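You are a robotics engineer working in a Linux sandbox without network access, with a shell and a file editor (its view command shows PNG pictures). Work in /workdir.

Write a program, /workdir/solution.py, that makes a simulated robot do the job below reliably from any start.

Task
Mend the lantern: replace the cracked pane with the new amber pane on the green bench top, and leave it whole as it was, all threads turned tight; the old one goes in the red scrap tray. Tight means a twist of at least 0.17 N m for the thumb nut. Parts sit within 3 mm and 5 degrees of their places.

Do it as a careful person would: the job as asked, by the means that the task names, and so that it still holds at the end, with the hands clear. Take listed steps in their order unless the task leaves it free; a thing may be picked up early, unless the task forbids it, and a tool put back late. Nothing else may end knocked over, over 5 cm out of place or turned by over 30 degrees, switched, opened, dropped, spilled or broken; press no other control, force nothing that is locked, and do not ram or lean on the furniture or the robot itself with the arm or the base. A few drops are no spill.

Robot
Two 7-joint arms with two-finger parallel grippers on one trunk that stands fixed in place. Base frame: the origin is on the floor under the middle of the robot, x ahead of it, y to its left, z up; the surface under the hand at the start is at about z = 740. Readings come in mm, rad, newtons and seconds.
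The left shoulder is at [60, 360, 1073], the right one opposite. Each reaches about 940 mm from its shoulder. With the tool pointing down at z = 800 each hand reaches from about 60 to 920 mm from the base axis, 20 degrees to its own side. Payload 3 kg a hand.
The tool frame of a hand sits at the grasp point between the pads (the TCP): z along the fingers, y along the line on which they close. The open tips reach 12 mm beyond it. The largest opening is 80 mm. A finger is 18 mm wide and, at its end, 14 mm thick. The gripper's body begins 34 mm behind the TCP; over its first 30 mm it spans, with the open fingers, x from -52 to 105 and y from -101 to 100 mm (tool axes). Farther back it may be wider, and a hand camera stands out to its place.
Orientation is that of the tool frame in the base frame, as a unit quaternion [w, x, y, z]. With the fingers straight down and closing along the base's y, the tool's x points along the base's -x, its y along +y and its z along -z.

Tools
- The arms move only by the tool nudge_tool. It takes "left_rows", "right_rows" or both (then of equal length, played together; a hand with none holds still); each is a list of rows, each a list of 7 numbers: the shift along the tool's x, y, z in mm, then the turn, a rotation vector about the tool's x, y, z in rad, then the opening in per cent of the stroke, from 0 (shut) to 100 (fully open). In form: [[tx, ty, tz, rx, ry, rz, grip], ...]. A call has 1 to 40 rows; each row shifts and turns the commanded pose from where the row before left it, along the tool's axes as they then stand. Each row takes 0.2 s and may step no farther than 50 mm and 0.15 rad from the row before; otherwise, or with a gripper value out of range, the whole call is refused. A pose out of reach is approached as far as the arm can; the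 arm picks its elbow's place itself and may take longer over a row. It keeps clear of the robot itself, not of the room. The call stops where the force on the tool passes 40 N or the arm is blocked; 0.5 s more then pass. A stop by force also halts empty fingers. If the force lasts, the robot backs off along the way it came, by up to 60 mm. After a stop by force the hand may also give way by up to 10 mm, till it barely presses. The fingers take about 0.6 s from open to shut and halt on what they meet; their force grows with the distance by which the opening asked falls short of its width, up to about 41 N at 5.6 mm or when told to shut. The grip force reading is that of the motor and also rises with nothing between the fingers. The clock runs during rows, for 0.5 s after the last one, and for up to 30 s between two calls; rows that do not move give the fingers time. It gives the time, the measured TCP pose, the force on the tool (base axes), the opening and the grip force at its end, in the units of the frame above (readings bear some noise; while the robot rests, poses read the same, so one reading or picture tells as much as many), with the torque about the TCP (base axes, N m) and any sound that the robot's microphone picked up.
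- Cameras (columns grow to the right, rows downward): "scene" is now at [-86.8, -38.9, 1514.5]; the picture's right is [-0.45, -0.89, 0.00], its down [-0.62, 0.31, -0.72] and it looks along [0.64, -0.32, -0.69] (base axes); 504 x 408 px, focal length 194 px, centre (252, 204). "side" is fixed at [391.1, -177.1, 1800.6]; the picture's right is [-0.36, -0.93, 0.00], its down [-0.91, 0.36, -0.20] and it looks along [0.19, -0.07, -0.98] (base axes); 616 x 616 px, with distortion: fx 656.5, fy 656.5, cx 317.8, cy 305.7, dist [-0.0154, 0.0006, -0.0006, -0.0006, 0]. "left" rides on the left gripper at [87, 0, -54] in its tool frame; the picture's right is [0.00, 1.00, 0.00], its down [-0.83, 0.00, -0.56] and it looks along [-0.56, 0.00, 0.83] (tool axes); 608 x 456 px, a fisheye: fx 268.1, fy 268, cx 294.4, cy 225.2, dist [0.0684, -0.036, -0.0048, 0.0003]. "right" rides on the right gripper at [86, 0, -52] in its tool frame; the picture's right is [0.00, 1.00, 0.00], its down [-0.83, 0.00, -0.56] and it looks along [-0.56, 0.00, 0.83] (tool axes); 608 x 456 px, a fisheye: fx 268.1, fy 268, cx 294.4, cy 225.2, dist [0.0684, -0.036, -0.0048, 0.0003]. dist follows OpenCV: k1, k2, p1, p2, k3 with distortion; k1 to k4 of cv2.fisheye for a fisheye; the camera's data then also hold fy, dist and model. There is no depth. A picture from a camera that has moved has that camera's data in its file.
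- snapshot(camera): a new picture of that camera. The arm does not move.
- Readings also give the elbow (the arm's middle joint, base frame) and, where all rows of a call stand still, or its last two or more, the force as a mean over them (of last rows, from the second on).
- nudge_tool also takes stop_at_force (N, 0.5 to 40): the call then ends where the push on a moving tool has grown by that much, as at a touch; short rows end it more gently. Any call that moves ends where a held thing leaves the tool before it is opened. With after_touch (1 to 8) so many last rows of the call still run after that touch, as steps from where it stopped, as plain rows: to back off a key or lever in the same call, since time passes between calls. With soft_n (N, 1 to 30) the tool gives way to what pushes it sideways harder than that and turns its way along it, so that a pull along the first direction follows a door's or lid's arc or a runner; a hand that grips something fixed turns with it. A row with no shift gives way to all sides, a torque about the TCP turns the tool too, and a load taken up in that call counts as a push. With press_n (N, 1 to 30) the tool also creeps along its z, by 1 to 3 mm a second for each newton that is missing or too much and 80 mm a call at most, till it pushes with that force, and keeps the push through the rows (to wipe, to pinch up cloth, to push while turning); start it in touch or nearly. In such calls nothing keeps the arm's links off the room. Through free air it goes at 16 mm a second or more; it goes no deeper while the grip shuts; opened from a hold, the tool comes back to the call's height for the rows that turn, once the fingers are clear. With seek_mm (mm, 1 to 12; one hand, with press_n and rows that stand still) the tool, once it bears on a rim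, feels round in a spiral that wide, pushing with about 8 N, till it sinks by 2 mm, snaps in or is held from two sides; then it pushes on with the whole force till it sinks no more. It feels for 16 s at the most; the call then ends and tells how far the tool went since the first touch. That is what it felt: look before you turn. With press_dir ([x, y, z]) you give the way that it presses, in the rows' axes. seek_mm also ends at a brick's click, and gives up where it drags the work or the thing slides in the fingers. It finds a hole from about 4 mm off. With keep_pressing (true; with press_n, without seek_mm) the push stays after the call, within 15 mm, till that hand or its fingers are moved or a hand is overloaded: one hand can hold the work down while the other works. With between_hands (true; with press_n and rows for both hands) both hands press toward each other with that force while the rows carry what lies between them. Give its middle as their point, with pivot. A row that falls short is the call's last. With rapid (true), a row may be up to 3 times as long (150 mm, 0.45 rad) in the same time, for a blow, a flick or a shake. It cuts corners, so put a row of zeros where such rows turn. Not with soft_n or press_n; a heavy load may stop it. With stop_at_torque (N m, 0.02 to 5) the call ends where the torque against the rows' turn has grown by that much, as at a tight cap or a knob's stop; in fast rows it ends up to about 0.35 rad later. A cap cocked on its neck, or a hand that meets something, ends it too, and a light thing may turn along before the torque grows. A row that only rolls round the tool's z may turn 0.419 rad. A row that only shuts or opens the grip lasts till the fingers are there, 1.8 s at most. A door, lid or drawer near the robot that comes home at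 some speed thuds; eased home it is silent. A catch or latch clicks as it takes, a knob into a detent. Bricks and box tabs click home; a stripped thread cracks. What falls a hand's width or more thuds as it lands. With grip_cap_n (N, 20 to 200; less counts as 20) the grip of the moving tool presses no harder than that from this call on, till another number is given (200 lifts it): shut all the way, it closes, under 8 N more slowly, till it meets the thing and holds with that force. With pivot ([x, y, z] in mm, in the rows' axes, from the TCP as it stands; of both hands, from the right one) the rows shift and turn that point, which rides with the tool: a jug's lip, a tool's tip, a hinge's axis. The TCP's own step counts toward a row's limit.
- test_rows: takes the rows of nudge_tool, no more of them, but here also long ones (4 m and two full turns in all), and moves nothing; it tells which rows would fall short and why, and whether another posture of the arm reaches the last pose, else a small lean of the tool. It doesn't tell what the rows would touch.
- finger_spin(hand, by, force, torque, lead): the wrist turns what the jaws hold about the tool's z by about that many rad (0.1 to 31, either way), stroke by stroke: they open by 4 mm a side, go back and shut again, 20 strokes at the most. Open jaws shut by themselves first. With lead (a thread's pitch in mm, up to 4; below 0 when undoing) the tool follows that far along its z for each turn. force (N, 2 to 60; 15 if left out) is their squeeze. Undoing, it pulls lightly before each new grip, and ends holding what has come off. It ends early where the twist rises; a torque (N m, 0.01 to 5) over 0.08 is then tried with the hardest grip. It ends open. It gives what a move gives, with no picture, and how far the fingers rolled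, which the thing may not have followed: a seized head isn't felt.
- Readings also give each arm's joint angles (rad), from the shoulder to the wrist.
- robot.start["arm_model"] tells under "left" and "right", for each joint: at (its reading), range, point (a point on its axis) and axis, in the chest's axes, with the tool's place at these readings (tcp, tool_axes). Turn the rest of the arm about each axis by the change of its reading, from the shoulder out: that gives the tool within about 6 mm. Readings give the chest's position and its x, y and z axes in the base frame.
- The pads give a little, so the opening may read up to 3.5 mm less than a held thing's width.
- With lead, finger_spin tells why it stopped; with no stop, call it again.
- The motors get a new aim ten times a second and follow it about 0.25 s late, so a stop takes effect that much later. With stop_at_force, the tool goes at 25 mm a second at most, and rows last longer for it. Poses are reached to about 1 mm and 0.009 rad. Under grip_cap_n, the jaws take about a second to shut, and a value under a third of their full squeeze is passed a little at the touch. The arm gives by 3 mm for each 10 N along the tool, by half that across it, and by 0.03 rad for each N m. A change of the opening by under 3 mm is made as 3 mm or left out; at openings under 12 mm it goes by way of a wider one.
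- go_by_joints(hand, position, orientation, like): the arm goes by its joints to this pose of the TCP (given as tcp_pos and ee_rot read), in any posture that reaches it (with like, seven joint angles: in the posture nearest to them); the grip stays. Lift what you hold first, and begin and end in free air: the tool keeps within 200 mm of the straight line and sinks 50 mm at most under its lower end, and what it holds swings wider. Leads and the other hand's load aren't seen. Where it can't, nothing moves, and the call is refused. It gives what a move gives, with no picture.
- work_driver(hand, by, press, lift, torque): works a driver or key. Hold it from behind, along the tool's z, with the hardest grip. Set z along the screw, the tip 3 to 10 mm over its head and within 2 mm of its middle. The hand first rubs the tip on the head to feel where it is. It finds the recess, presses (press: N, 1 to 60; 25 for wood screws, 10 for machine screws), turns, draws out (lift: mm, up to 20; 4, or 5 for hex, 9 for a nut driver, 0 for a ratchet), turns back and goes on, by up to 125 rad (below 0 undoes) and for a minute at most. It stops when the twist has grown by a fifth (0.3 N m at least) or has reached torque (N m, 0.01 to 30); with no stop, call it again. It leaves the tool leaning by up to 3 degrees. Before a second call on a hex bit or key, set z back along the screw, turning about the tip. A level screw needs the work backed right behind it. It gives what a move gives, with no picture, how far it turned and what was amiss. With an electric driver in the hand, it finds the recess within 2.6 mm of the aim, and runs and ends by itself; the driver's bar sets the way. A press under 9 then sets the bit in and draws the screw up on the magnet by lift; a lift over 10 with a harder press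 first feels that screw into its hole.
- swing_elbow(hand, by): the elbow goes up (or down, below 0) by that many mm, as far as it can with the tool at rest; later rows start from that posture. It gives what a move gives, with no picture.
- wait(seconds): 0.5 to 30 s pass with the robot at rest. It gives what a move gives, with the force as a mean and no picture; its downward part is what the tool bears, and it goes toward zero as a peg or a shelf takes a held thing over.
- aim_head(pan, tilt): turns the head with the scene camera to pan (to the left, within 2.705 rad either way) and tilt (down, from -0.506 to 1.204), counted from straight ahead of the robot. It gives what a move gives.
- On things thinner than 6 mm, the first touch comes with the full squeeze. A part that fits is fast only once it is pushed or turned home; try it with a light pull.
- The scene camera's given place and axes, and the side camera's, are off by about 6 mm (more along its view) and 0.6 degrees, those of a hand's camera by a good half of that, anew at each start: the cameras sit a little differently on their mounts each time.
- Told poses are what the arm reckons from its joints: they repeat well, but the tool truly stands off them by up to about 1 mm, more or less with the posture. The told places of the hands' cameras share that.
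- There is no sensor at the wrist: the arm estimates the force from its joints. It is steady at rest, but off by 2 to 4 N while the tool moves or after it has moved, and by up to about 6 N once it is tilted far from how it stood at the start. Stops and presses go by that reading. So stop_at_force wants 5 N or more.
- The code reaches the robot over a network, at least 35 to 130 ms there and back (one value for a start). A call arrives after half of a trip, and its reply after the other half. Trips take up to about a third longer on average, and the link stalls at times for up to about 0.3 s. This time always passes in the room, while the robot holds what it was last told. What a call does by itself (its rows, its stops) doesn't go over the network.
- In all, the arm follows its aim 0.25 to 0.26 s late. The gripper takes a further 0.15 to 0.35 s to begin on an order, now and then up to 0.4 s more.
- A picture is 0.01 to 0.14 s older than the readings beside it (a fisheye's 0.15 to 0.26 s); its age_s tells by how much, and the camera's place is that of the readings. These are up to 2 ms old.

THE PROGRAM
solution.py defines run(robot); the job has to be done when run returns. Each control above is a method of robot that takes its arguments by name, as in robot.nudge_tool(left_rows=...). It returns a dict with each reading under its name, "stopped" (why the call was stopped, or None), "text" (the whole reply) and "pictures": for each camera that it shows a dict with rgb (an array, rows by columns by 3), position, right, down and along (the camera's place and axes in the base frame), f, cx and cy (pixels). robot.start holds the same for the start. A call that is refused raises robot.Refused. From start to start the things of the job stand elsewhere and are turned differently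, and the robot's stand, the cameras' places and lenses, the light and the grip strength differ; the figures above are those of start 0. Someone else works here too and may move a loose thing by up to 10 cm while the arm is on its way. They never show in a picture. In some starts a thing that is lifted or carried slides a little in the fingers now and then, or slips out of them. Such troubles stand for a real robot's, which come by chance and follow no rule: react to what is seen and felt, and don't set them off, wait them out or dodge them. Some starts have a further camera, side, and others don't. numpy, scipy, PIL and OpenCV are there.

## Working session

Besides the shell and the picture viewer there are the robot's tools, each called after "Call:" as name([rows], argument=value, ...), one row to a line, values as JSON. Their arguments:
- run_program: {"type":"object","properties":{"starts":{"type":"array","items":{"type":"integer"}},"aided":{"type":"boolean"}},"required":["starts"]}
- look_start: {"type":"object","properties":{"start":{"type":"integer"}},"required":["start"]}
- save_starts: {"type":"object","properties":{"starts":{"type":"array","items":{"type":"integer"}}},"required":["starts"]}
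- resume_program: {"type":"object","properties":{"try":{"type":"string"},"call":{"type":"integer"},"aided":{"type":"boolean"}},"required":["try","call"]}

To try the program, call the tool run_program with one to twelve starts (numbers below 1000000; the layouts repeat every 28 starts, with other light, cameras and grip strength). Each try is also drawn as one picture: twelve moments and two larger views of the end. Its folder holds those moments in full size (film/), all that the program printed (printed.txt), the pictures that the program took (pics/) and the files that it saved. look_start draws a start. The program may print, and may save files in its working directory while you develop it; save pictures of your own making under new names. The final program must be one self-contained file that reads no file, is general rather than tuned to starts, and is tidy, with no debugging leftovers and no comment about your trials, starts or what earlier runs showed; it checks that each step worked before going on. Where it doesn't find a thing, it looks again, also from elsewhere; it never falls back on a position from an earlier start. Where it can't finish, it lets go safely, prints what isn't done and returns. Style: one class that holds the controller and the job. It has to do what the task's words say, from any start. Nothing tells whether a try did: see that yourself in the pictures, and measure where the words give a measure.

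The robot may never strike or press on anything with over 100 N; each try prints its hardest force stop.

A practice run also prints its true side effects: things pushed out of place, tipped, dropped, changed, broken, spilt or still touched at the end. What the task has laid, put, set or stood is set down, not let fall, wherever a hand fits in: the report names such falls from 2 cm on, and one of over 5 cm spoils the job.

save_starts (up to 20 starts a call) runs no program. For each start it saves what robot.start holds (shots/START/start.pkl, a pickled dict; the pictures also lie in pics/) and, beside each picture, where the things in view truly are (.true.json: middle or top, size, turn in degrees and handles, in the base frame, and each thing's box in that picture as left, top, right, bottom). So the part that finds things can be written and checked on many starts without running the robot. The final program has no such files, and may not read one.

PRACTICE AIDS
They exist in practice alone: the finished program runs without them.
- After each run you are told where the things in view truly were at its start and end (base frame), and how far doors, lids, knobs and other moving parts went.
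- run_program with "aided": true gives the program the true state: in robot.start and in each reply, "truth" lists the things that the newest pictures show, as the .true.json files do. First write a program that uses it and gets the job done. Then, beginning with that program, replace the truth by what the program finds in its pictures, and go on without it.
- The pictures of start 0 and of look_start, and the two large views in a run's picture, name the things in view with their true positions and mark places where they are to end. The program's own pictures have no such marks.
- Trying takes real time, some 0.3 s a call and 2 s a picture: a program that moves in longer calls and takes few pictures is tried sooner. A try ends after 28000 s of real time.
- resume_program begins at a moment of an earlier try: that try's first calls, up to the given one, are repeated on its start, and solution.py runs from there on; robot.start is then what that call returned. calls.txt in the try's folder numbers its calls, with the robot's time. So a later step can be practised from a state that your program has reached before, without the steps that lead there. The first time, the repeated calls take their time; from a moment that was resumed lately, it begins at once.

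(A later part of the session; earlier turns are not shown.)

Call:
run_program(starts=[1010,1011,1012,1013,1014,1015,1016,1017,1018,1019,1020,1021])

```text
start 1010: the program ran to its end; ended at 751 s after 405 calls; force stops 0; side effects: none; picture: runs/094_start1010/film.png
truly, at the start (base frame, mm): white lantern middle [512.0, -215.0, 807.0], turned -75.0 degrees; amber pane middle [498.0, -165.0, 795.0], turned 15.0 degrees; amber pane middle [525.0, -266.0, 795.0], turned 15.0 degrees; amber pane middle [620.0, -555.0, 791.0], turned -90.0 degrees; lantern frame middle [512.0, -215.0, 847.0], turned -75.0 degrees; lantern roof middle [512.0, -215.0, 878.0], turned -75.0 degrees; thumb nut middle [448.0, -178.0, 871.0], turned -75.0 degrees; thumb nut middle [575.0, -252.0, 871.0], turned -75.0 degrees; cracked pane middle [461.0, -229.0, 795.0], turned -75.0 degrees; red scrap tray top [477.0, -440.0, 744.0], turned 138.0 degrees; leaflet middle [712.0, -220.0, 885.0], turned -85.0 degrees; red scrap tray middle [477.0, -440.0, 752.0], turned 138.0 degrees
truly, at the end (base frame, mm): white lantern middle [516.0, -216.0, 807.0], turned -74.0 degrees; amber pane middle [502.0, -166.0, 795.0], turned 16.0 degrees; amber pane middle [467.0, -230.0, 795.0], turned -74.0 degrees; lantern frame middle [517.0, -215.0, 847.0], turned -74.0 degrees; lantern roof middle [516.0, -216.0, 878.0], turned -74.0 degrees; thumb nut middle [452.0, -180.0, 871.0], turned -65.0 degrees; thumb nut middle [581.0, -251.0, 871.0], turned -71.0 degrees; cracked pane middle [474.0, -446.0, 746.0], turned -27.0 degrees; red scrap tray top [477.0, -440.0, 744.0], turned 138.0 degrees; red scrap tray middle [477.0, -440.0, 752.0], turned 138.0 degrees
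The lantern is mended.

start 1011: the program ran to its end; ended at 1057 s after 527 calls; force stops 1, the hardest at 40 N; side effects: none; picture: runs/094_start1011/film.png
truly, at the start (base frame, mm): white lantern middle [443.0, -189.0, 807.0], turned -93.0 degrees; amber pane middle [446.0, -137.0, 795.0], turned -3.0 degrees; amber pane middle [441.0, -241.0, 795.0], turned -3.0 degrees; amber pane middle [520.0, -605.0, 791.0], turned -90.0 degrees; lantern frame middle [443.0, -189.0, 847.0], turned -93.0 degrees; lantern roof middle [443.0, -189.0, 878.0], turned -93.0 degrees; thumb nut middle [394.0, -135.0, 871.0], turned -93.0 degrees; thumb nut middle [493.0, -244.0, 871.0], turned -93.0 degrees; cracked pane middle [391.0, -187.0, 795.0], turned -93.0 degrees; red scrap tray top [502.0, -452.0, 744.0], turned 9.0 degrees; red scrap tray middle [502.0, -452.0, 752.0], turned 9.0 degrees; leaflet middle [696.0, -161.0, 885.0], turned -93.0 degrees; light switch rocker middle [785.0, 150.0, 1193.0], turned to 7.0 degrees (shut -7.0, open 7.0)
truly, at the end (base frame, mm): white lantern middle [443.0, -188.0, 807.0], turned -94.0 degrees; amber pane middle [447.0, -136.0, 795.0], turned -3.0 degrees; amber pane middle [440.0, -240.0, 795.0], turned -4.0 degrees; amber pane middle [392.0, -185.0, 795.0], turned 86.0 degrees; lantern frame middle [443.0, -187.0, 847.0], turned -94.0 degrees; lantern roof middle [443.0, -187.0, 878.0], turned -94.0 degrees; thumb nut middle [394.0, -133.0, 871.0], turned -123.0 degrees; thumb nut middle [492.0, -243.0, 871.0], turned 149.0 degrees; cracked pane middle [502.0, -442.0, 746.0], turned 173.0 degrees; red scrap tray top [503.0, -446.0, 744.0], turned 8.0 degrees; red scrap tray middle [503.0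, -446.0, 752.0], turned 8.0 degrees
truly, parts that move: light switch rocker turns from -7 (shut) to 7 (open) degrees: 7 at the start, 7 to 7 on the way, 7 at the end
The lantern is mended.

start 1012: the program ran to its end; ended at 790 s after 431 calls; force stops 0; side effects: none; picture: runs/094_start1012/film.png
truly, at the start (base frame, mm): white lantern middle [613.0, 298.0, 807.0], turned -113.0 degrees; amber pane middle [661.0, 278.0, 795.0], turned -113.0 degrees; amber pane middle [593.0, 250.0, 795.0], turned -23.0 degrees; amber pane middle [866.0, 81.0, 791.0], turned -45.0 degrees; lantern frame middle [613.0, 298.0, 847.0], turned -113.0 degrees; lantern roof middle [613.0, 298.0, 878.0], turned -113.0 degrees; thumb nut middle [585.0, 366.0, 871.0], turned -113.0 degrees; thumb nut middle [641.0, 230.0, 871.0], turned -113.0 degrees; cracked pane middle [565.0, 318.0, 795.0], turned -113.0 degrees; red scrap tray top [742.0, 50.0, 744.0], turned -133.0 degrees; red scrap tray middle [742.0, 50.0, 752.0], turned -133.0 degrees; leaflet middle [742.0, 419.0, 885.0], turned -46.0 degrees
truly, at the end (base frame, mm): white lantern middle [613.0, 299.0, 807.0], turned -112.0 degrees; amber pane middle [593.0, 251.0, 795.0], turned -22.0 degrees; amber pane middle [564.0, 318.0, 795.0], turned -112.0 degrees; lantern frame middle [613.0, 299.0, 847.0], turned -112.0 degrees; lantern roof middle [613.0, 298.0, 878.0], turned -112.0 degrees; thumb nut middle [584.0, 367.0, 871.0], turned -47.0 degrees; thumb nut middle [642.0, 231.0, 871.0], turned -17.0 degrees; cracked pane middle [742.0, 48.0, 746.0], turned -28.0 degrees; red scrap tray top [742.0, 50.0, 744.0], turned -133.0 degrees
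The lantern is mended.

start 1013: the program ran to its end; ended at 741 s after 407 calls; force stops 0; side effects: none; picture: runs/094_start1013/film.png
truly, at the start (base frame, mm): white lantern middle [610.0, 149.0, 807.0], turned -65.0 degrees; amber pane middle [588.0, 196.0, 795.0], turned 25.0 degrees; amber pane middle [632.0, 101.0, 795.0], turned 25.0 degrees; amber pane middle [866.0, -60.0, 791.0], turned -45.0 degrees; lantern frame middle [610.0, 149.0, 847.0], turned -65.0 degrees; lantern roof middle [610.0, 149.0, 878.0], turned -65.0 degrees; thumb nut middle [541.0, 174.0, 871.0], turned -65.0 degrees; thumb nut middle [679.0, 123.0, 871.0], turned -65.0 degrees; cracked pane middle [563.0, 127.0, 795.0], turned -65.0 degrees; red scrap tray top [694.0, -102.0, 744.0], turned 130.0 degrees; red scrap tray middle [694.0, -102.0, 752.0], turned 130.0 degrees; leaflet middle [682.0, 389.0, 885.0], turned -41.0 degrees
truly, at the end (base frame, mm): white lantern middle [608.0, 139.0, 807.0], turned -74.0 degrees; amber pane middle [622.0, 89.0, 795.0], turned 16.0 degrees; amber pane middle [558.0, 125.0, 795.0], turned -74.0 degrees; lantern frame middle [608.0, 139.0, 847.0], turned -74.0 degrees; lantern roof middle [608.0, 140.0, 878.0], turned -74.0 degrees; thumb nut middle [543.0, 175.0, 871.0], turned 11.0 degrees; thumb nut middle [672.0, 103.0, 871.0], turned 28.0 degrees; cracked pane middle [687.0, -107.0, 746.0], turned -51.0 degrees; red scrap tray top [690.0, -106.0, 744.0], turned 130.0 degrees; leaflet middle [682.0, 389.0, 885.0], turned -41.0 degrees
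The lantern is mended.

start 1014: the program ran to its end; ended at 755 s after 414 calls; force stops 0; side effects: none; picture: runs/094_start1014/film.png
truly, at the start (base frame, mm): white lantern middle [635.0, -247.0, 807.0], turned -119.0 degrees; amber pane middle [661.0, -201.0, 795.0], turned -29.0 degrees; amber pane middle [610.0, -292.0, 795.0], turned -29.0 degrees; amber pane middle [620.0, -555.0, 791.0], turned -90.0 degrees; lantern frame middle [635.0, -247.0, 847.0], turned -119.0 degrees; lantern roof middle [635.0, -247.0, 878.0], turned -119.0 degrees; thumb nut middle [615.0, -176.0, 871.0], turned -119.0 degrees; thumb nut middle [655.0, -317.0, 871.0], turned -119.0 degrees; cracked pane middle [590.0, -221.0, 795.0], turned -119.0 degrees; red scrap tray top [483.0, -490.0, 744.0], turned -20.0 degrees; leaflet middle [825.0, -91.0, 885.0], turned -90.0 degrees; red scrap tray middle [483.0, -490.0, 752.0], turned -20.0 degrees
truly, at the end (base frame, mm): white lantern middle [637.0, -246.0, 807.0], turned -120.0 degrees; amber pane middle [663.0, -201.0, 795.0], turned -30.0 degrees; amber pane middle [611.0, -291.0, 795.0], turned -30.0 degrees; amber pane middle [592.0, -220.0, 795.0], turned 60.0 degrees; lantern frame middle [637.0, -246.0, 847.0], turned -120.0 degrees; lantern roof middle [637.0, -246.0, 878.0], turned -120.0 degrees; thumb nut middle [618.0, -175.0, 871.0], turned 169.0 degrees; thumb nut middle [656.0, -317.0, 871.0], turned -147.0 degrees; cracked pane middle [479.0, -501.0, 746.0], turned 160.0 degrees; red scrap tray top [483.0, -490.0, 744.0], turned -20.0 degrees; red scrap tray middle [483.0, -490.0, 752.0], turned -20.0 degrees
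The lantern is mended.

start 1015: the program ran to its end; ended at 799 s after 437 calls; force stops 0; side effects: none; picture: runs/094_start1015/film.png
truly, at the start (base frame, mm): white lantern middle [422.0, -163.0, 807.0], turned -131.0 degrees; amber pane middle [461.0, -197.0, 795.0], turned -131.0 degrees; amber pane middle [387.0, -202.0, 795.0], turned -41.0 degrees; amber pane middle [520.0, -505.0, 791.0], turned -90.0 degrees; lantern frame middle [422.0, -163.0, 847.0], turned -131.0 degrees; lantern roof middle [422.0, -163.0, 878.0], turned -131.0 degrees; thumb nut middle [417.0, -89.0, 871.0], turned -131.0 degrees; thumb nut middle [426.0, -236.0, 871.0], turned -131.0 degrees; cracked pane middle [382.0, -129.0, 795.0], turned -131.0 degrees; red scrap tray top [392.0, -396.0, 744.0], turned 174.0 degrees; leaflet middle [686.0, -42.0, 885.0], turned -93.0 degrees; red scrap tray middle [392.0, -396.0, 752.0], turned 174.0 degrees
truly, at the end (base frame, mm): white lantern middle [424.0, -166.0, 807.0], turned -132.0 degrees; amber pane middle [462.0, -201.0, 795.0], turned -132.0 degrees; amber pane middle [388.0, -205.0, 795.0], turned -42.0 degrees; amber pane middle [385.0, -132.0, 795.0], turned 48.0 degrees; lantern frame middle [423.0, -166.0, 847.0], turned -132.0 degrees; lantern roof middle [423.0, -166.0, 878.0], turned -132.0 degrees; thumb nut middle [420.0, -93.0, 871.0], turned -115.0 degrees; thumb nut middle [427.0, -239.0, 871.0], turned -91.0 degrees; cracked pane middle [387.0, -397.0, 746.0], turned 99.0 degrees; red scrap tray top [392.0, -396.0, 744.0], turned 174.0 degrees; red scrap tray middle [392.0, -396.0, 752.0], turned 174.0 degrees
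truly, parts that move: light switch rocker turns from -7 (shut) to 7 (open) degrees: 7 at the start, 7 to 7 on the way, 7 at the end
The lantern is mended.

start 1016: the program ran to its end; ended at 751 s after 390 calls; force stops 0; side effects: none; picture: runs/094_start1016/film.png
truly, at the start (base frame, mm): white lantern middle [569.0, 240.0, 807.0], turned -90.0 degrees; amber pane middle [621.0, 240.0, 795.0], turned -90.0 degrees; amber pane middle [569.0, 292.0, 795.0], turned 0.0 degrees; amber pane middle [569.0, 188.0, 795.0], turned 0.0 degrees; amber pane middle [866.0, 11.0, 791.0], turned -45.0 degrees; lantern frame middle [569.0, 240.0, 847.0], turned -90.0 degrees; lantern roof middle [569.0, 240.0, 878.0], turned -90.0 degrees; thumb nut middle [517.0, 293.0, 871.0], turned -90.0 degrees; thumb nut middle [621.0, 188.0, 871.0], turned -90.0 degrees; cracked pane middle [517.0, 241.0, 795.0], turned -90.0 degrees; red scrap tray top [699.0, -25.0, 744.0], turned -135.0 degrees; leaflet middle [711.0, 419.0, 885.0], turned -38.0 degrees; red scrap tray middle [699.0, -25.0, 752.0], turned -135.0 degrees
truly, at the end (base frame, mm): white lantern middle [569.0, 239.0, 807.0], turned -90.0 degrees; amber pane middle [621.0, 240.0, 795.0], turned -90.0 degrees; amber pane middle [569.0, 187.0, 795.0], turned 0.0 degrees; amber pane middle [516.0, 239.0, 795.0], turned -90.0 degrees; lantern frame middle [568.0, 239.0, 847.0], turned -90.0 degrees; lantern roof middle [568.0, 239.0, 878.0], turned -90.0 degrees; thumb nut middle [517.0, 291.0, 871.0], turned 1.0 degrees; thumb nut middle [621.0, 187.0, 871.0], turned -1.0 degrees; cracked pane middle [695.0, -32.0, 746.0], turned -30.0 degrees; red scrap tray top [699.0, -25.0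, 744.0], turned -135.0 degrees; light switch rocker middle [520.0, 732.0, 1193.0], turned to 7.0 degrees (shut -7.0, open 7.0)
truly, parts that move: light switch rocker turns from -7 (shut) to 7 (open) degrees: 7 at the start, 7 to 7 on the way, 7 at the end
The lantern is mended.

start 1017: the program ran to its end; ended at 770 s after 439 calls; force stops 0; side effects: none; picture: runs/094_start1017/film.png
truly, at the start (base frame, mm): white lantern middle [669.0, 48.0, 807.0], turned -33.0 degrees; amber pane middle [698.0, 91.0, 795.0], turned -33.0 degrees; amber pane middle [626.0, 76.0, 795.0], turned 57.0 degrees; amber pane middle [866.0, -60.0, 791.0], turned -45.0 degrees; lantern frame middle [669.0, 48.0, 847.0], turned -33.0 degrees; lantern roof middle [669.0, 48.0, 878.0], turned -33.0 degrees; thumb nut middle [597.0, 33.0, 871.0], turned -33.0 degrees; thumb nut middle [741.0, 63.0, 871.0], turned -33.0 degrees; cracked pane middle [641.0, 4.0, 795.0], turned -33.0 degrees; red scrap tray top [778.0, -170.0, 744.0], turned -45.0 degrees; leaflet middle [670.0, 388.0, 885.0], turned -48.0 degrees; red scrap tray middle [778.0, -170.0, 752.0], turned -45.0 degrees
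truly, at the end (base frame, mm): white lantern middle [670.0, 53.0, 807.0], turned -38.0 degrees; amber pane middle [628.0, 85.0, 795.0], turned 52.0 degrees; amber pane middle [638.0, 12.0, 795.0], turned 142.0 degrees; lantern frame middle [670.0, 53.0, 847.0], turned -38.0 degrees; lantern roof middle [670.0, 53.0, 878.0], turned -38.0 degrees; thumb nut middle [597.0, 44.0, 871.0], turned 68.0 degrees; thumb nut middle [743.0, 62.0, 871.0], turned 62.0 degrees; cracked pane middle [777.0, -169.0, 746.0], turned -120.0 degrees; red scrap tray top [778.0, -170.0, 744.0], turned -45.0 degrees; leaflet middle [670.0, 388.0, 885.0], turned -48.0 degrees
The lantern is mended.

start 1018: the program ran to its end; ended at 568 s after 265 calls; force stops 0; side effects: none; picture: runs/094_start1018/film.png
truly, at the start (base frame, mm): white lantern middle [616.0, 270.0, 807.0], turned -9.0 degrees; amber pane middle [565.0, 278.0, 795.0], turned 81.0 degrees; amber pane middle [866.0, 11.0, 791.0], turned -45.0 degrees; lantern frame middle [616.0, 270.0, 847.0], turned -9.0 degrees; lantern roof middle [616.0, 270.0, 878.0], turned -9.0 degrees; thumb nut middle [556.0, 227.0, 871.0], turned -9.0 degrees; thumb nut middle [676.0, 313.0, 871.0], turned -9.0 degrees; cracked pane middle [608.0, 219.0, 795.0], turned -9.0 degrees; red scrap tray top [772.0, -61.0, 744.0], turned 120.0 degrees; red scrap tray middle [772.0, -61.0, 752.0], turned 120.0 degrees; leaflet middle [700.0, 452.0, 885.0], turned -44.0 degrees
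truly, at the end (base frame, mm): white lantern middle [617.0, 271.0, 807.0], turned -7.0 degrees; amber pane middle [623.0, 323.0, 795.0], turned -7.0 degrees; amber pane middle [566.0, 277.0, 795.0], turned 84.0 degrees; amber pane middle [669.0, 266.0, 795.0], turned 83.0 degrees; amber pane middle [425.0, 454.0, 742.0], turned 90.0 degrees; lantern frame middle [593.0, 86.0, 747.0], turned -15.0 degrees; lantern roof middle [433.0, 293.0, 764.0], turned -2.0 degrees; thumb nut middle [543.0, 422.0, 751.0], turned -158.0 degrees; thumb nut middle [481.0, 181.0, 751.0], turned 119.0 degrees; cracked pane middle [764.0, -66.0, 746.0], turned -59.0 degrees; red scrap tray top [768.0, -63.0, 744.0], turned 120.0 degrees; light switch rocker middle [520.0, 732.0, 1193.0], turned to 7.0 degrees (shut -7.0, open 7.0)
truly, parts that move: light switch rocker turns from -7 (shut) to 7 (open) degrees: 7 at the start, 7 to 7 on the way, 7 at the end
Stopped: the new pane lies where the fingers can't get round it. Not done: put in the new pane, put on the frame, put on the roof, screw on the first nut, screw on the second nut, draw back.

start 1019: the program ran to its end; ended at 781 s after 421 calls; force stops 0; side effects: none; picture: runs/094_start1019/film.png
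truly, at the start (base frame, mm): white lantern middle [668.0, 91.0, 807.0], turned -89.0 degrees; amber pane middle [719.0, 92.0, 795.0], turned -89.0 degrees; amber pane middle [666.0, 143.0, 795.0], turned 1.0 degrees; amber pane middle [669.0, 39.0, 795.0], turned 1.0 degrees; amber pane middle [866.0, 11.0, 791.0], turned -45.0 degrees; lantern frame middle [668.0, 91.0, 847.0], turned -89.0 degrees; lantern roof middle [668.0, 91.0, 878.0], turned -89.0 degrees; thumb nut middle [614.0, 142.0, 871.0], turned -89.0 degrees; thumb nut middle [721.0, 40.0, 871.0], turned -89.0 degrees; cracked pane middle [615.0, 90.0, 795.0], turned -89.0 degrees; red scrap tray top [778.0, -99.0, 744.0], turned -45.0 degrees; leaflet middle [697.0, 407.0, 885.0], turned -52.0 degrees; red scrap tray middle [778.0, -99.0, 752.0], turned -45.0 degrees
truly, at the end (base frame, mm): white lantern middle [667.0, 90.0, 807.0], turned -91.0 degrees; amber pane middle [719.0, 90.0, 795.0], turned -91.0 degrees; amber pane middle [667.0, 38.0, 795.0], turned -1.0 degrees; amber pane middle [615.0, 90.0, 795.0], turned -91.0 degrees; lantern frame middle [667.0, 91.0, 847.0], turned -91.0 degrees; lantern roof middle [666.0, 90.0, 878.0], turned -91.0 degrees; thumb nut middle [616.0, 143.0, 871.0], turned 4.0 degrees; thumb nut middle [718.0, 37.0, 871.0], turned 12.0 degrees; cracked pane middle [773.0, -97.0, 746.0], turned 60.0 degrees; red scrap tray top [778.0, -99.0, 744.0], turned -45.0 degrees; light switch rocker middle [520.0, 732.0, 1193.0], turned to 7.0 degrees (shut -7.0, open 7.0); leaflet middle [697.0, 407.0, 885.0], turned -52.0 degrees
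truly, parts that move: light switch rocker turns from -7 (shut) to 7 (open) degrees: 7 at the start, 7 to 7 on the way, 7 at the end
The lantern is mended.

start 1020: the program ran to its end; ended at 739 s after 417 calls; force stops 0; side effects: none; picture: runs/094_start1020/film.png
truly, at the start (base frame, mm): white lantern middle [594.0, 235.0, 807.0], turned -45.0 degrees; amber pane middle [557.0, 272.0, 795.0], turned 45.0 degrees; amber pane middle [866.0, 81.0, 791.0], turned -45.0 degrees; lantern frame middle [594.0, 235.0, 847.0], turned -45.0 degrees; lantern roof middle [594.0, 235.0, 878.0], turned -45.0 degrees; thumb nut middle [520.0, 235.0, 871.0], turned -45.0 degrees; thumb nut middle [667.0, 235.0, 871.0], turned -45.0 degrees; cracked pane middle [557.0, 198.0, 795.0], turned -45.0 degrees; red scrap tray top [733.0, 30.0, 744.0], turned -41.0 degrees; leaflet middle [679.0, 485.0, 885.0], turned -59.0 degrees; red scrap tray middle [733.0, 30.0, 752.0], turned -41.0 degrees
truly, at the end (base frame, mm): white lantern middle [592.0, 236.0, 807.0], turned -47.0 degrees; amber pane middle [556.0, 273.0, 795.0], turned 44.0 degrees; amber pane middle [628.0, 198.0, 795.0], turned 44.0 degrees; amber pane middle [554.0, 201.0, 795.0], turned -46.0 degrees; lantern frame middle [592.0, 237.0, 847.0], turned -46.0 degrees; lantern roof middle [592.0, 237.0, 878.0], turned -47.0 degrees; thumb nut middle [519.0, 238.0, 871.0], turned 47.0 degrees; thumb nut middle [666.0, 234.0, 871.0], turned 46.0 degrees; cracked pane middle [735.0, 39.0, 746.0], turned -26.0 degrees; red scrap tray top [733.0, 30.0, 744.0], turned -41.0 degrees; leaflet middle [679.0, 485.0, 885.0], turned -59.0 degrees
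truly, parts that move: light switch rocker turns from -7 (shut) to 7 (open) degrees: 7 at the start, 7 to 7 on the way, 7 at the end
The lantern is mended.

start 1021: the program ran to its end; ended at 812 s after 427 calls; force stops 0; side effects: none; picture: runs/094_start1021/film.png
truly, at the start (base frame, mm): white lantern middle [635.0, 135.0, 807.0], turned -54.0 degrees; amber pane middle [605.0, 177.0, 795.0], turned 36.0 degrees; amber pane middle [666.0, 93.0, 795.0], turned 36.0 degrees; amber pane middle [866.0, -60.0, 791.0], turned -45.0 degrees; lantern frame middle [635.0, 135.0, 847.0], turned -54.0 degrees; lantern roof middle [635.0, 135.0, 878.0], turned -54.0 degrees; thumb nut middle [563.0, 146.0, 871.0], turned -54.0 degrees; thumb nut middle [708.0, 123.0, 871.0], turned -54.0 degrees; cracked pane middle [593.0, 104.0, 795.0], turned -54.0 degrees; red scrap tray top [778.0, -170.0, 744.0], turned -45.0 degrees; leaflet middle [666.0, 402.0, 885.0], turned -40.0 degrees; red scrap tray middle [778.0, -170.0, 752.0], turned -45.0 degrees; light switch rocker middle [520.0, 662.0, 1193.0], turned to 7.0 degrees (shut -7.0, open 7.0)
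truly, at the end (base frame, mm): white lantern middle [636.0, 133.0, 807.0], turned -58.0 degrees; amber pane middle [609.0, 178.0, 795.0], turned 32.0 degrees; amber pane middle [664.0, 89.0, 795.0], turned 32.0 degrees; amber pane middle [593.0, 105.0, 795.0], turned -58.0 degrees; lantern frame middle [636.0, 134.0, 847.0], turned -58.0 degrees; lantern roof middle [637.0, 134.0, 878.0], turned -58.0 degrees; thumb nut middle [565.0, 150.0, 871.0], turned 32.0 degrees; thumb nut middle [708.0, 117.0, 871.0], turned 50.0 degrees; cracked pane middle [778.0, -169.0, 746.0], turned -120.0 degrees; red scrap tray top [778.0, -170.0, 744.0], turned -45.0 degrees; leaflet middle [666.0, 402.0, 885.0], turned -40.0 degrees
truly, parts that move: light switch rocker turns from -7 (shut) to 7 (open) degrees: 7 at the start, 7 to 7 on the way, 7 at the end
The lantern is mended.
```

```bash
cd /workdir; ls runs/094_start1018; cut -c1-170 runs/094_start1018/calls.txt | sed -n '148,265p' | grep -v snapshot | head -90; grep -n -i "stop" runs/094_start1011/calls.txt | cut -c1-200 | head
```

```text
calls.txt
film
film.png
pics
printed.txt
solution.py
148 333.1 s nudge_tool
150 334.7 s nudge_tool
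151 336.3 s nudge_tool
152 337.4 s nudge_tool
153 338.8 s nudge_tool
154 340.5 s nudge_tool
156 344.1 s nudge_tool
158 345.4 s nudge_tool
159 346.3 s nudge_tool
160 348.1 s nudge_tool
161 349.7 s nudge_tool
162 351.8 s nudge_tool
163 356.3 s nudge_tool
165 357.9 s nudge_tool
166 360.0 s nudge_tool
167 361.2 s nudge_tool
168 362.5 s nudge_tool
169 364.2 s nudge_tool
171 367.8 s nudge_tool
173 369.4 s nudge_tool
174 371.2 s nudge_tool
175 372.3 s nudge_tool
176 373.8 s nudge_tool
177 376.3 s nudge_tool
178 379.9 s nudge_tool
180 383.9 s nudge_tool
182 389.7 s nudge_tool
184 394.8 s nudge_tool
186 398.6 s nudge_tool
188 404.4 s nudge_tool
190 408.3 s nudge_tool
192 415.0 s nudge_tool
194 418.8 s nudge_tool
196 425.1 s nudge_tool
198 428.9 s nudge_tool
200 439.6 s nudge_tool
202 441.3 s nudge_tool
203 443.0 s nudge_tool
204 444.2 s nudge_tool
205 448.6 s nudge_tool
206 448.9 s test_rows
207 448.9 s test_rows
208 452.8 s nudge_tool
210 454.9 s nudge_tool
211 457.2 s nudge_tool
212 458.1 s nudge_tool
213 458.9 s nudge_tool
214 460.7 s nudge_tool
215 461.9 s nudge_tool
216 463.0 s nudge_tool
217 464.1 s nudge_tool
218 465.1 s nudge_tool
219 466.2 s nudge_tool
220 468.0 s nudge_tool
221 470.1 s nudge_tool
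222 473.4 s nudge_tool
224 474.6 s test_rows
225 474.7 s test_rows
226 477.3 s nudge_tool
228 478.4 s nudge_tool
229 480.1 s nudge_tool
230 481.3 s nudge_tool
231 482.8 s nudge_tool
232 483.3 s test_rows
233 494.0 s nudge_tool
235 495.6 s nudge_tool
236 497.4 s nudge_tool
237 498.6 s nudge_tool
238 499.6 s nudge_tool
239 501.7 s nudge_tool
240 503.9 s nudge_tool
242 505.5 s nudge_tool
243 506.9 s nudge_tool
244 509.4 s nudge_tool
245 513.0 s nudge_tool
247 516.8 s nudge_tool
249 523.0 s nudge_tool
251 526.8 s nudge_tool
253 533.6 s nudge_tool
255 537.1 s nudge_tool
257 543.3 s nudge_tool
259 547.1 s nudge_tool
261 557.9 s nudge_tool
262 558.7 s swing_elbow
263 562.6 s go_by_joints
264 564.8 s nudge_tool
265 567.7 s nudge_tool
```

View /workdir/runs/094_start1018/film.png

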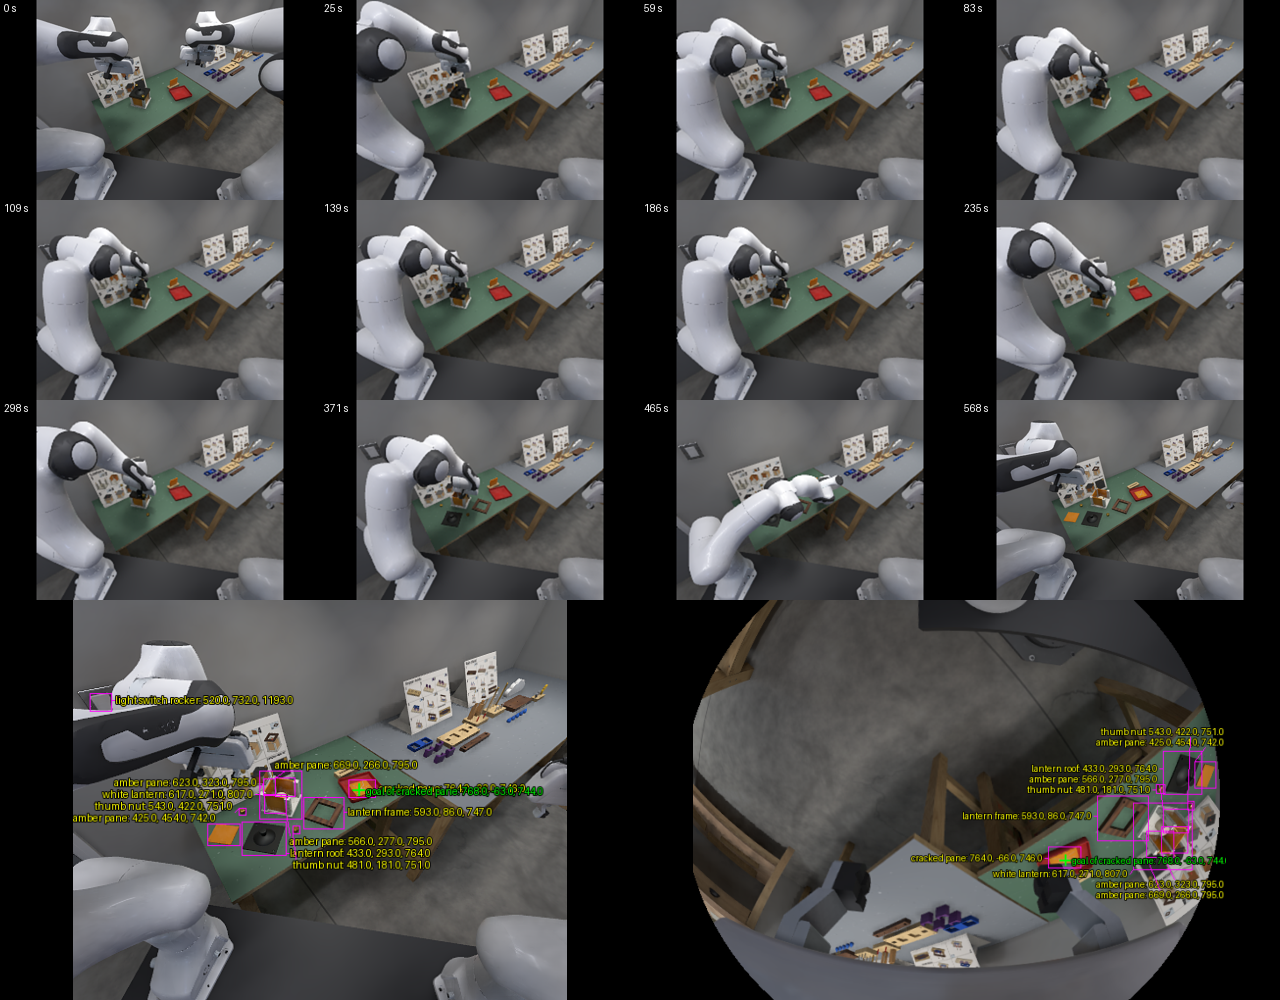

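```bash
cd /workdir && cat xp2.py; cat rs.sh; grep -l "> regrasp" runs/0[4-9]*/log.txt | wc -l; cat runs/075_start1006/printed.txt; cut -c1-60 runs/075_start1006/calls.txt | sed -n '146,200p' | tr '\n' ';'
cat > solution.py <<'E'
def run(robot):
    h='left'
    def show(r,tag):
        t=[ (x['centre'],x.get('tilt')) for x in r.get('truth',[]) if x['name']=='amber pane' and abs(x['centre'][1]-75)<60]
        print(tag,r[h+'_tcp_pos'],'w',r[h+'_gripper_width'],'g',r[h+'_grasp_force'],'F',r[h+'_contact_force'],r['stopped'],t)
    show(robot.start,'start')
    for i in range(9):
        r=robot.nudge_tool(left_rows=[[0,0,-5,0,0,0,0]])
        show(robot.snapshot(camera=h),i)
E
```

```text
import sys,pickle;sys.path.insert(0,'/workdir')
import harness,core
from harness import *
def setup(robot,ck,inst=False):
    ck=pickle.load(open('/workdir/runs/'+ck,'rb'));P=Proxy(robot,0);now=robot.start;P.start=ck['start']
    m=LanternMender.__new__(LanternMender);m.__dict__.update(ck['vars']);m.robot=P;m.stray=None
    for p in m.parts:
        s=p.solids;vars(p).update(KINDS[p.kind]);vars(p).setdefault('misses',[]);p.solids=PANE+RACK if len(s)>len(p.solids) else p.solids
    P.m=m;m.state=P.wait(seconds=0.5);m.aim=m.tool();m.opening=min(80,m.read('gripper_width'))
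    if inst: install(m,P)
    return m
def loose(m,kind='pane'):
    v=m.look()
    return [(t['centre'],t['yaw'],t['tilt'],t['size']) for t in m.robot.truth if kind in t['name'] and 'centre' in t and not (kind=='pane' and t['centre'][2]==795 and t['tilt']==0)]
#!/bin/bash
# rs.sh run ck until [before-expr]
printf 'import sys;sys.path.insert(0,"/workdir")\nimport harness\nfrom harness import *\ndef run(robot):\n    harness.run(robot,resume="/workdir/runs/%s/ck%s.pkl",until=%s,before=%s)\n' $1 $2 $3 "${4:-None}" > /workdir/solution.py
grep "== step $2 " /workdir/runs/$1/log.txt | tail -1
100
Stopped: the new pane lies where the fingers can't get round it. Not done: put in the new pane, put on the frame, put on the roof, screw on the first nut, screw on the second nut, draw back.
146 335.9 s nudge_tool;147 337.7 s nudge_tool;148 339.9 s nudge_tool;149 343.1 s nudge_tool;150 343.2 s snapshot;151 343.7 s test_rows;152 343.8 s test_rows;153 346.5 s nudge_tool;154 346.6 s snapshot;155 347.6 s nudge_tool;156 349.5 s nudge_tool;157 350.7 s nudge_tool;158 352.3 s nudge_tool;159 353.8 s test_rows;160 360.4 s nudge_tool;161 360.5 s snapshot;162 362.1 s nudge_tool;163 364.2 s nudge_tool;164 365.5 s nudge_tool;165 367.0 s nudge_tool;166 369.2 s nudge_tool;167 371.0 s nudge_tool;168 371.1 s snapshot;169 372.7 s nudge_tool;170 375.4 s nudge_tool;171 378.0 s nudge_tool;172 381.0 s nudge_tool;173 381.1 s snapshot;174 384.9 s nudge_tool;175 384.9 s snapshot;176 390.8 s nudge_tool;177 390.9 s snapshot;178 394.7 s nudge_tool;179 394.8 s snapshot;180 401.6 s nudge_tool;181 401.6 s snapshot;182 405.4 s nudge_tool;183 405.5 s snapshot;184 411.8 s nudge_tool;185 411.8 s snapshot;186 415.6 s nudge_tool;187 415.7 s snapshot;188 421.8 s nudge_tool;189 429.8 s nudge_tool;
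```

Call:
resume_program(try="093_start320", call=167, aided=true)

```text
start 320: the program crashed; ended at 378 s after 2 calls; force stops 0; side effects: ln pane4 is still touched; picture: runs/095_start320/film.png
truly, at the start (base frame, mm): white lantern middle [594.0, 235.0, 807.0], turned -45.0 degrees; amber pane middle [557.0, 272.0, 795.0], turned 45.0 degrees; amber pane middle [630.0, 198.0, 795.0], turned 45.0 degrees; amber pane middle [866.0, 81.0, 791.0], turned -45.0 degrees; lantern frame middle [594.0, 235.0, 847.0], turned -45.0 degrees; lantern roof middle [594.0, 235.0, 878.0], turned -45.0 degrees; thumb nut middle [520.0, 235.0, 871.0], turned -45.0 degrees; thumb nut middle [667.0, 235.0, 871.0], turned -45.0 degrees; cracked pane middle [557.0, 198.0, 795.0], turned -45.0 degrees; red scrap tray top [733.0, 30.0, 744.0], turned -41.0 degrees; red scrap tray middle [733.0, 30.0, 752.0], turned -41.0 degrees; leaflet middle [679.0, 485.0, 885.0], turned -59.0 degrees
truly, at the end (base frame, mm): white lantern middle [593.0, 235.0, 807.0], turned -44.0 degrees; amber pane middle [630.0, 272.0, 795.0], turned -44.0 degrees; amber pane middle [556.0, 270.0, 795.0], turned 46.0 degrees; amber pane middle [631.0, 198.0, 795.0], turned 46.0 degrees; amber pane middle [602.0, 84.0, 788.0], turned 60.0 degrees; lantern frame middle [458.0, 498.0, 747.0], turned 45.0 degrees; lantern roof middle [409.0, 307.0, 764.0], turned -45.0 degrees; thumb nut middle [538.0, 370.0, 751.0], turned 50.0 degrees; thumb nut middle [506.0, 130.0, 751.0], turned 147.0 degrees; cracked pane middle [731.0, 27.0, 746.0], turned -26.0 degrees; red scrap tray top [731.0, 27.0, 744.0], turned -41.0 degrees; red scrap tray middle [731.0, 27.0, 752.0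], turned -41.0 degrees; leaflet middle [679.0, 485.0, 885.0], turned -59.0 degrees
start [601.1, 82.7, 819.3] w 4.6 g 39.8 F [-0.5, 0.5, 2.1] None [([602.0, 84.0, 783.0], 0)]
Traceback (most recent call last):
  File "solution.py", line 9, in run
    show(robot.snapshot(camera=h),i)
    ~~~~^^^^^^^^^^^^^^^^^^^^^^^^^^^^
  File "solution.py", line 5, in show
    print(tag,r[h+'_tcp_pos'],'w',r[h+'_gripper_width'],'g',r[h+'_grasp_force'],'F',r[h+'_contact_force'],r['stopped'],t)
              ~^^^^^^^^^^^^^^
KeyError: 'left_tcp_pos'
```

```bash
cd /workdir && cat > solution.py <<'E'
def run(robot):
    h='left'
    def show(r,s,tag):
        t=[ (x['centre'],x.get('tilt')) for x in s.get('truth',[]) if x['name']=='amber pane' and abs(x['centre'][1]-75)<60]
        print(tag,r[h+'_tcp_pos'],'w',r[h+'_gripper_width'],'g',r[h+'_grasp_force'],'F',r[h+'_contact_force'],r['stopped'],t)
    for i in range(9):
        r=robot.nudge_tool(left_rows=[[0,0,-5,0,0,0,0]])
        show(r,robot.snapshot(camera=h),i)
E
```

```text
(no output)
```

Call:
resume_program(try="093_start320", call=167, aided=true)

```text
start 320: the program ran to its end; ended at 386 s after 18 calls; force stops 0; side effects: ln pane4 is still touched; picture: runs/096_start320/film.png
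truly, at the start (base frame, mm): white lantern middle [594.0, 235.0, 807.0], turned -45.0 degrees; amber pane middle [557.0, 272.0, 795.0], turned 45.0 degrees; amber pane middle [630.0, 198.0, 795.0], turned 45.0 degrees; amber pane middle [866.0, 81.0, 791.0], turned -45.0 degrees; lantern frame middle [594.0, 235.0, 847.0], turned -45.0 degrees; lantern roof middle [594.0, 235.0, 878.0], turned -45.0 degrees; thumb nut middle [520.0, 235.0, 871.0], turned -45.0 degrees; thumb nut middle [667.0, 235.0, 871.0], turned -45.0 degrees; cracked pane middle [557.0, 198.0, 795.0], turned -45.0 degrees; red scrap tray top [733.0, 30.0, 744.0], turned -41.0 degrees; red scrap tray middle [733.0, 30.0, 752.0], turned -41.0 degrees; leaflet middle [679.0, 485.0, 885.0], turned -59.0 degrees
truly, at the end (base frame, mm): white lantern middle [593.0, 235.0, 807.0], turned -44.0 degrees; amber pane middle [630.0, 272.0, 795.0], turned -44.0 degrees; amber pane middle [556.0, 270.0, 795.0], turned 46.0 degrees; amber pane middle [631.0, 198.0, 795.0], turned 46.0 degrees; amber pane middle [601.0, 84.0, 813.0], turned 60.0 degrees; lantern frame middle [458.0, 498.0, 747.0], turned 45.0 degrees; lantern roof middle [409.0, 307.0, 764.0], turned -45.0 degrees; thumb nut middle [538.0, 370.0, 751.0], turned 50.0 degrees; thumb nut middle [506.0, 130.0, 751.0], turned 147.0 degrees; cracked pane middle [731.0, 27.0, 746.0], turned -26.0 degrees; red scrap tray top [731.0, 27.0, 744.0], turned -41.0 degrees; red scrap tray middle [731.0, 27.0, 752.0], turned -41.0 degrees; leaflet middle [679.0, 485.0, 885.0], turned -59.0 degrees
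0 [601.2, 83.1, 823.6] w 4.6 g 39.8 F [0.0, 0.7, 0.5] None [([602.0, 84.0, 788.0], 0)]
1 [601.3, 82.9, 828.6] w 4.6 g 39.8 F [0.6, -0.1, 0.7] None [([602.0, 84.0, 793.0], 0)]
2 [601.0, 83.0, 833.8] w 5.3 g 0.0 F [-2.1, 0.6, -0.8] None [([601.0, 84.0, 784.0], 0)]
3 [601.0, 83.1, 838.7] w 4.0 g 39.7 F [-0.1, -0.7, 3.1] None [([601.0, 84.0, 788.0], 0)]
4 [601.1, 83.2, 843.7] w 4.0 g 40.0 F [0.3, 1.2, 0.7] None [([601.0, 84.0, 793.0], 0)]
5 [601.0, 83.3, 849.3] w 4.0 g 40.0 F [-1.0, 0.7, 1.7] None [([601.0, 84.0, 799.0], 0)]
6 [601.1, 83.4, 853.7] w 4.0 g 39.9 F [-0.7, 0.1, -0.1] None [([601.0, 84.0, 804.0], 0)]
7 [601.3, 83.3, 858.8] w 4.0 g 39.8 F [1.1, -0.5, 2.1] None [([601.0, 84.0, 808.0], 0)]
8 [601.2, 83.2, 863.6] w 4.0 g 39.9 F [0.3, 0.2, 0.6] None [([601.0, 84.0, 813.0], 0)]
```

```bash
cd /workdir && cp fallback_094.py solution.py && cat src/a_geometry.py src/b_models.py
```

```text
"""Mend the lantern: take it apart, swap the cracked pane and put it together again.

One arm does the work and looks with its own camera. Parts are found by their colours and then
placed exactly by fitting the edges of a small solid model to the pictures. Lengths are in mm,
angles in rad, and a pose is a 4 x 4 matrix in the base frame.
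"""
from contextlib import suppress
from types import SimpleNamespace as Record

import cv2
import numpy as np
from scipy.ndimage import gaussian_filter
from scipy.optimize import differential_evolution
from scipy.spatial.transform import Rotation

# ---------------------------------------------------------------------------------- poses

UP = np.array([0.0, 0.0, 1.0])


def pose(place=(0, 0, 0), turn=(0, 0, 0)):
    """The pose with this origin and this rotation vector."""
    T = np.eye(4)
    T[:3, :3] = Rotation.from_rotvec(turn).as_matrix()
    T[:3, 3] = place
    return T


def upright(x, y, z, yaw):
    return pose((x, y, z), (0, 0, yaw))


def tool_down(place, yaw):
    """The tool pointing down, its x (the camera's side) toward yaw."""
    return pose(place, (0, 0, yaw)) @ pose(turn=(np.pi, 0, 0))


def shifted(T, by):
    return pose(by) @ T


def raised(T, by):
    return shifted(T, (0, 0, by))


def backed(tool, by):
    return tool @ pose((0, 0, -by))


def at_height(T, z):
    return raised(T, z - T[2, 3])


def inverse(T):
    return np.linalg.inv(T)


def carry_points(T, points):
    return np.asarray(points, float) @ T[:3, :3].T + T[:3, 3]


def yaw_of(T):
    return np.arctan2(T[1, 0], T[0, 0])


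def heading(yaw):
    return np.array([np.cos(yaw), np.sin(yaw), 0.0])


def bearing(vector):
    return np.arctan2(vector[1], vector[0])


def wrapped(angle, period=2 * np.pi):
    return (angle + period / 2) % period - period / 2


def turn_between(A, B):
    """The rotation vector from A to B, in A's axes."""
    return Rotation.from_matrix(A[:3, :3].T @ B[:3, :3]).as_rotvec()


def levelled(T):
    return upright(*T[:3, 3], yaw_of(T))


def tilt_of(T):
    return np.arccos(np.clip(T[2, 2], -1, 1))


def lean_of(tool):
    return np.pi - tilt_of(tool)


def gap(A, B):
    """The level distance between two poses."""
    return np.linalg.norm(A[:2, 3] - B[:2, 3])


def unit(vectors):
    return vectors / (np.linalg.norm(vectors, axis=-1, keepdims=True) + 1e-9)


def turned_by(T, period):
    """The pose turned about its own z by each multiple of period."""
    return [T @ upright(0, 0, 0, yaw) for yaw in np.arange(0, 6.28, period)]


def first_of(choices):
    return next((choice for choice in choices if choice is not None), None)


# --------------------------------------------------------------------------------- models

# How the sides and the top of each material look, once the bench top is scaled to its colour here.
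COLOURS = {"bench": ((92, 120, 105), (92, 120, 105)), "black": ((20, 20, 20), (38, 40, 40)),
           "wood": ((42, 33, 23), (88, 67, 56)), "white": ((125, 128, 127), (125, 128, 127)),
           "amber": ((100, 70, 28), (150, 95, 28)), "brass": ((45, 42, 12), (120, 100, 45)),
           "red": ((108, 21, 20), (130, 30, 30)), "pine": ((85, 80, 55), (185, 170, 125)),
           "motley": ((125, 128, 127), (125, 128, 127)), "hand": ((0, 0, 0), (0, 0, 0))}
MATERIALS = list(COLOURS)
PALETTE = np.array(list(COLOURS.values()), float)
# The range of log(red / green), log(blue / green) and brightness in which each is recognised.
TINTS = {"bench": ((-0.5, -0.13), (-0.32, -0.03), (22, 175)), "black": ((-0.11, 0.09), (-0.13, 0.13), (0, 95)),
         "wood": ((0.09, 0.45), (-0.42, 0.0), (12, 120)), "white": ((-0.14, 0.14), (-0.17, 0.12), (50, 400)),
         "amber": ((0.2, 0.9), (-2.5, -0.36), (22, 220)), "brass": ((-0.3, 0.4), (-2.5, -0.42), (12, 400)),
         "red": ((0.5, 3.0), (-0.3, 0.3), (20, 200)), "pine": ((0.02, 0.25), (-0.45, -0.16), (105, 400)),
         "paper": ((-0.12, 0.14), (-0.14, 0.12), (80, 400))}


def solid(material, x, y, z, round_=False, sharp=True):
    """A box or an upright cylinder between these bounds; sharp if its edges can be trusted."""
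    low, high = np.sort(np.array([x, y, z], float)).T
    return Record(material=MATERIALS.index(material), middle=(low + high) / 2,
                  half=(high - low) / 2, round=round_, sharp=sharp)


def rod(material, radius, z, x=0.0, y=0.0, sharp=True):
    return solid(material, (x - radius, x + radius), (y - radius, y + radius), z, True, sharp)


def moved(solids, T):
    """The solids in a pose that turns them by right angles only."""
    return [Record(**{**vars(s), "middle": carry_points(T, s.middle), "half": np.abs(T[:3, :3]) @ s.half})
            for s in solids]


def thing(solids, T, **more):
    return Record(solids=solids, T=T, **more)


def ring(material, outer, inner, z):
    """Four bars around an opening; outer and inner are the half sizes in x and y."""
    return ([solid(material, (-outer[0], outer[0]), (s * inner[1], s * outer[1]), z) for s in (-1, 1)]
            + [solid(material, (s * inner[0], s * outer[0]), (-inner[1], inner[1]), z) for s in (-1, 1)])


def fingers(width):
    """The fingers at this opening, in the tool frame."""
    return ([solid("hand", (-10, 10), (s * width / 2, s * (width / 2 + 14)), (-10, 11)) for s in (-1, 1)]
            + [solid("hand", (-11, 11), (s * (width / 2 + 4), s * (width / 2 + 28)), (-36, -8)) for s in (-1, 1)])


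PALM = [solid("hand", (-52, 27), (-101, 101), (-50, -36))]  # what hides things from the hand's camera
HAND = [solid("hand", (-25, 25), (-101, 101), (-100, -34)), solid("hand", (-52, 0), (-22, 22), (-100, -47)),
        solid("hand", (0, 72), (-22, 22), (-110, -68)), solid("hand", (70, 105), (-22, 22), (-100, -47)),
        rod("hand", 50, (-270, -100))]

BENCH = 740.0
# Every part has its origin in the middle of its underside.
WALL = 52.0  # from the lantern's axis to its panes, and to its studs in x and y
PANE_TOP, POST_TOP, STUD_TOP = 87.0, 100.0, 134.0
SEAT = {"pane": 12.0, "frame": 100.0, "roof": 114.0, "nut": 120.0}  # heights in the lantern
STUDS = [(-WALL, -WALL), (WALL, WALL)]
POSTS = [solid("white", (a * 42, a * 62), (b * 42, b * 62), (12, POST_TOP)) for a in (-1, 1) for b in (-1, 1)]
BODY = [solid("white", (-68, 68), (-68, 68), (0, 12)), rod("white", 20, (12, 62), sharp=False), *POSTS,
        *[rod("brass", 3, (POST_TOP, STUD_TOP - 2), x, y) for x, y in STUDS]]
PANE = [solid("amber", (-46.5, 46.5), (-2.5, 2.5), (0, PANE_TOP))]
FRAME = ring("wood", (64, 64), (40, 40), (0, 14))
ROOF = [solid("black", (-64, 64), (-64, 64), (0, 6)), rod("black", 34, (6, 16), sharp=False),
        rod("black", 22, (16, 26), sharp=False), rod("black", 13.5, (26, 48), sharp=False)]
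NUT = [rod("brass", 12.2, (8, 19)), rod("brass", 8, (0, 8)), rod("brass", 9, (21.9, 22))]
RACK = [solid("pine", (-61.5, 61.5), (-21.5, 21.5), (-8, 16))]
TRAY = ring("red", (85, 75), (81, 71), (0, 25)) + [solid("red", (-81, 81), (-71, 71), (0, 4), sharp=False)]
SCRAP = [solid("amber", (-81, 81), (-71, 71), (4, 9))]  # where the old pane may lie in the tray

ROOM_WALL = [solid("motley", (-600, 600), (0, 10), (0, 500))]
BOARD = [solid("motley", (-210, 210), (-1.5, 1.5), (0, 300))]  # the leaflet is a tent of two of these
BOARDS = [pose((0, -66.5, 0), (-0.262, 0, 0)), pose((0, 89, 0), (0.262, 0, 0))]
```

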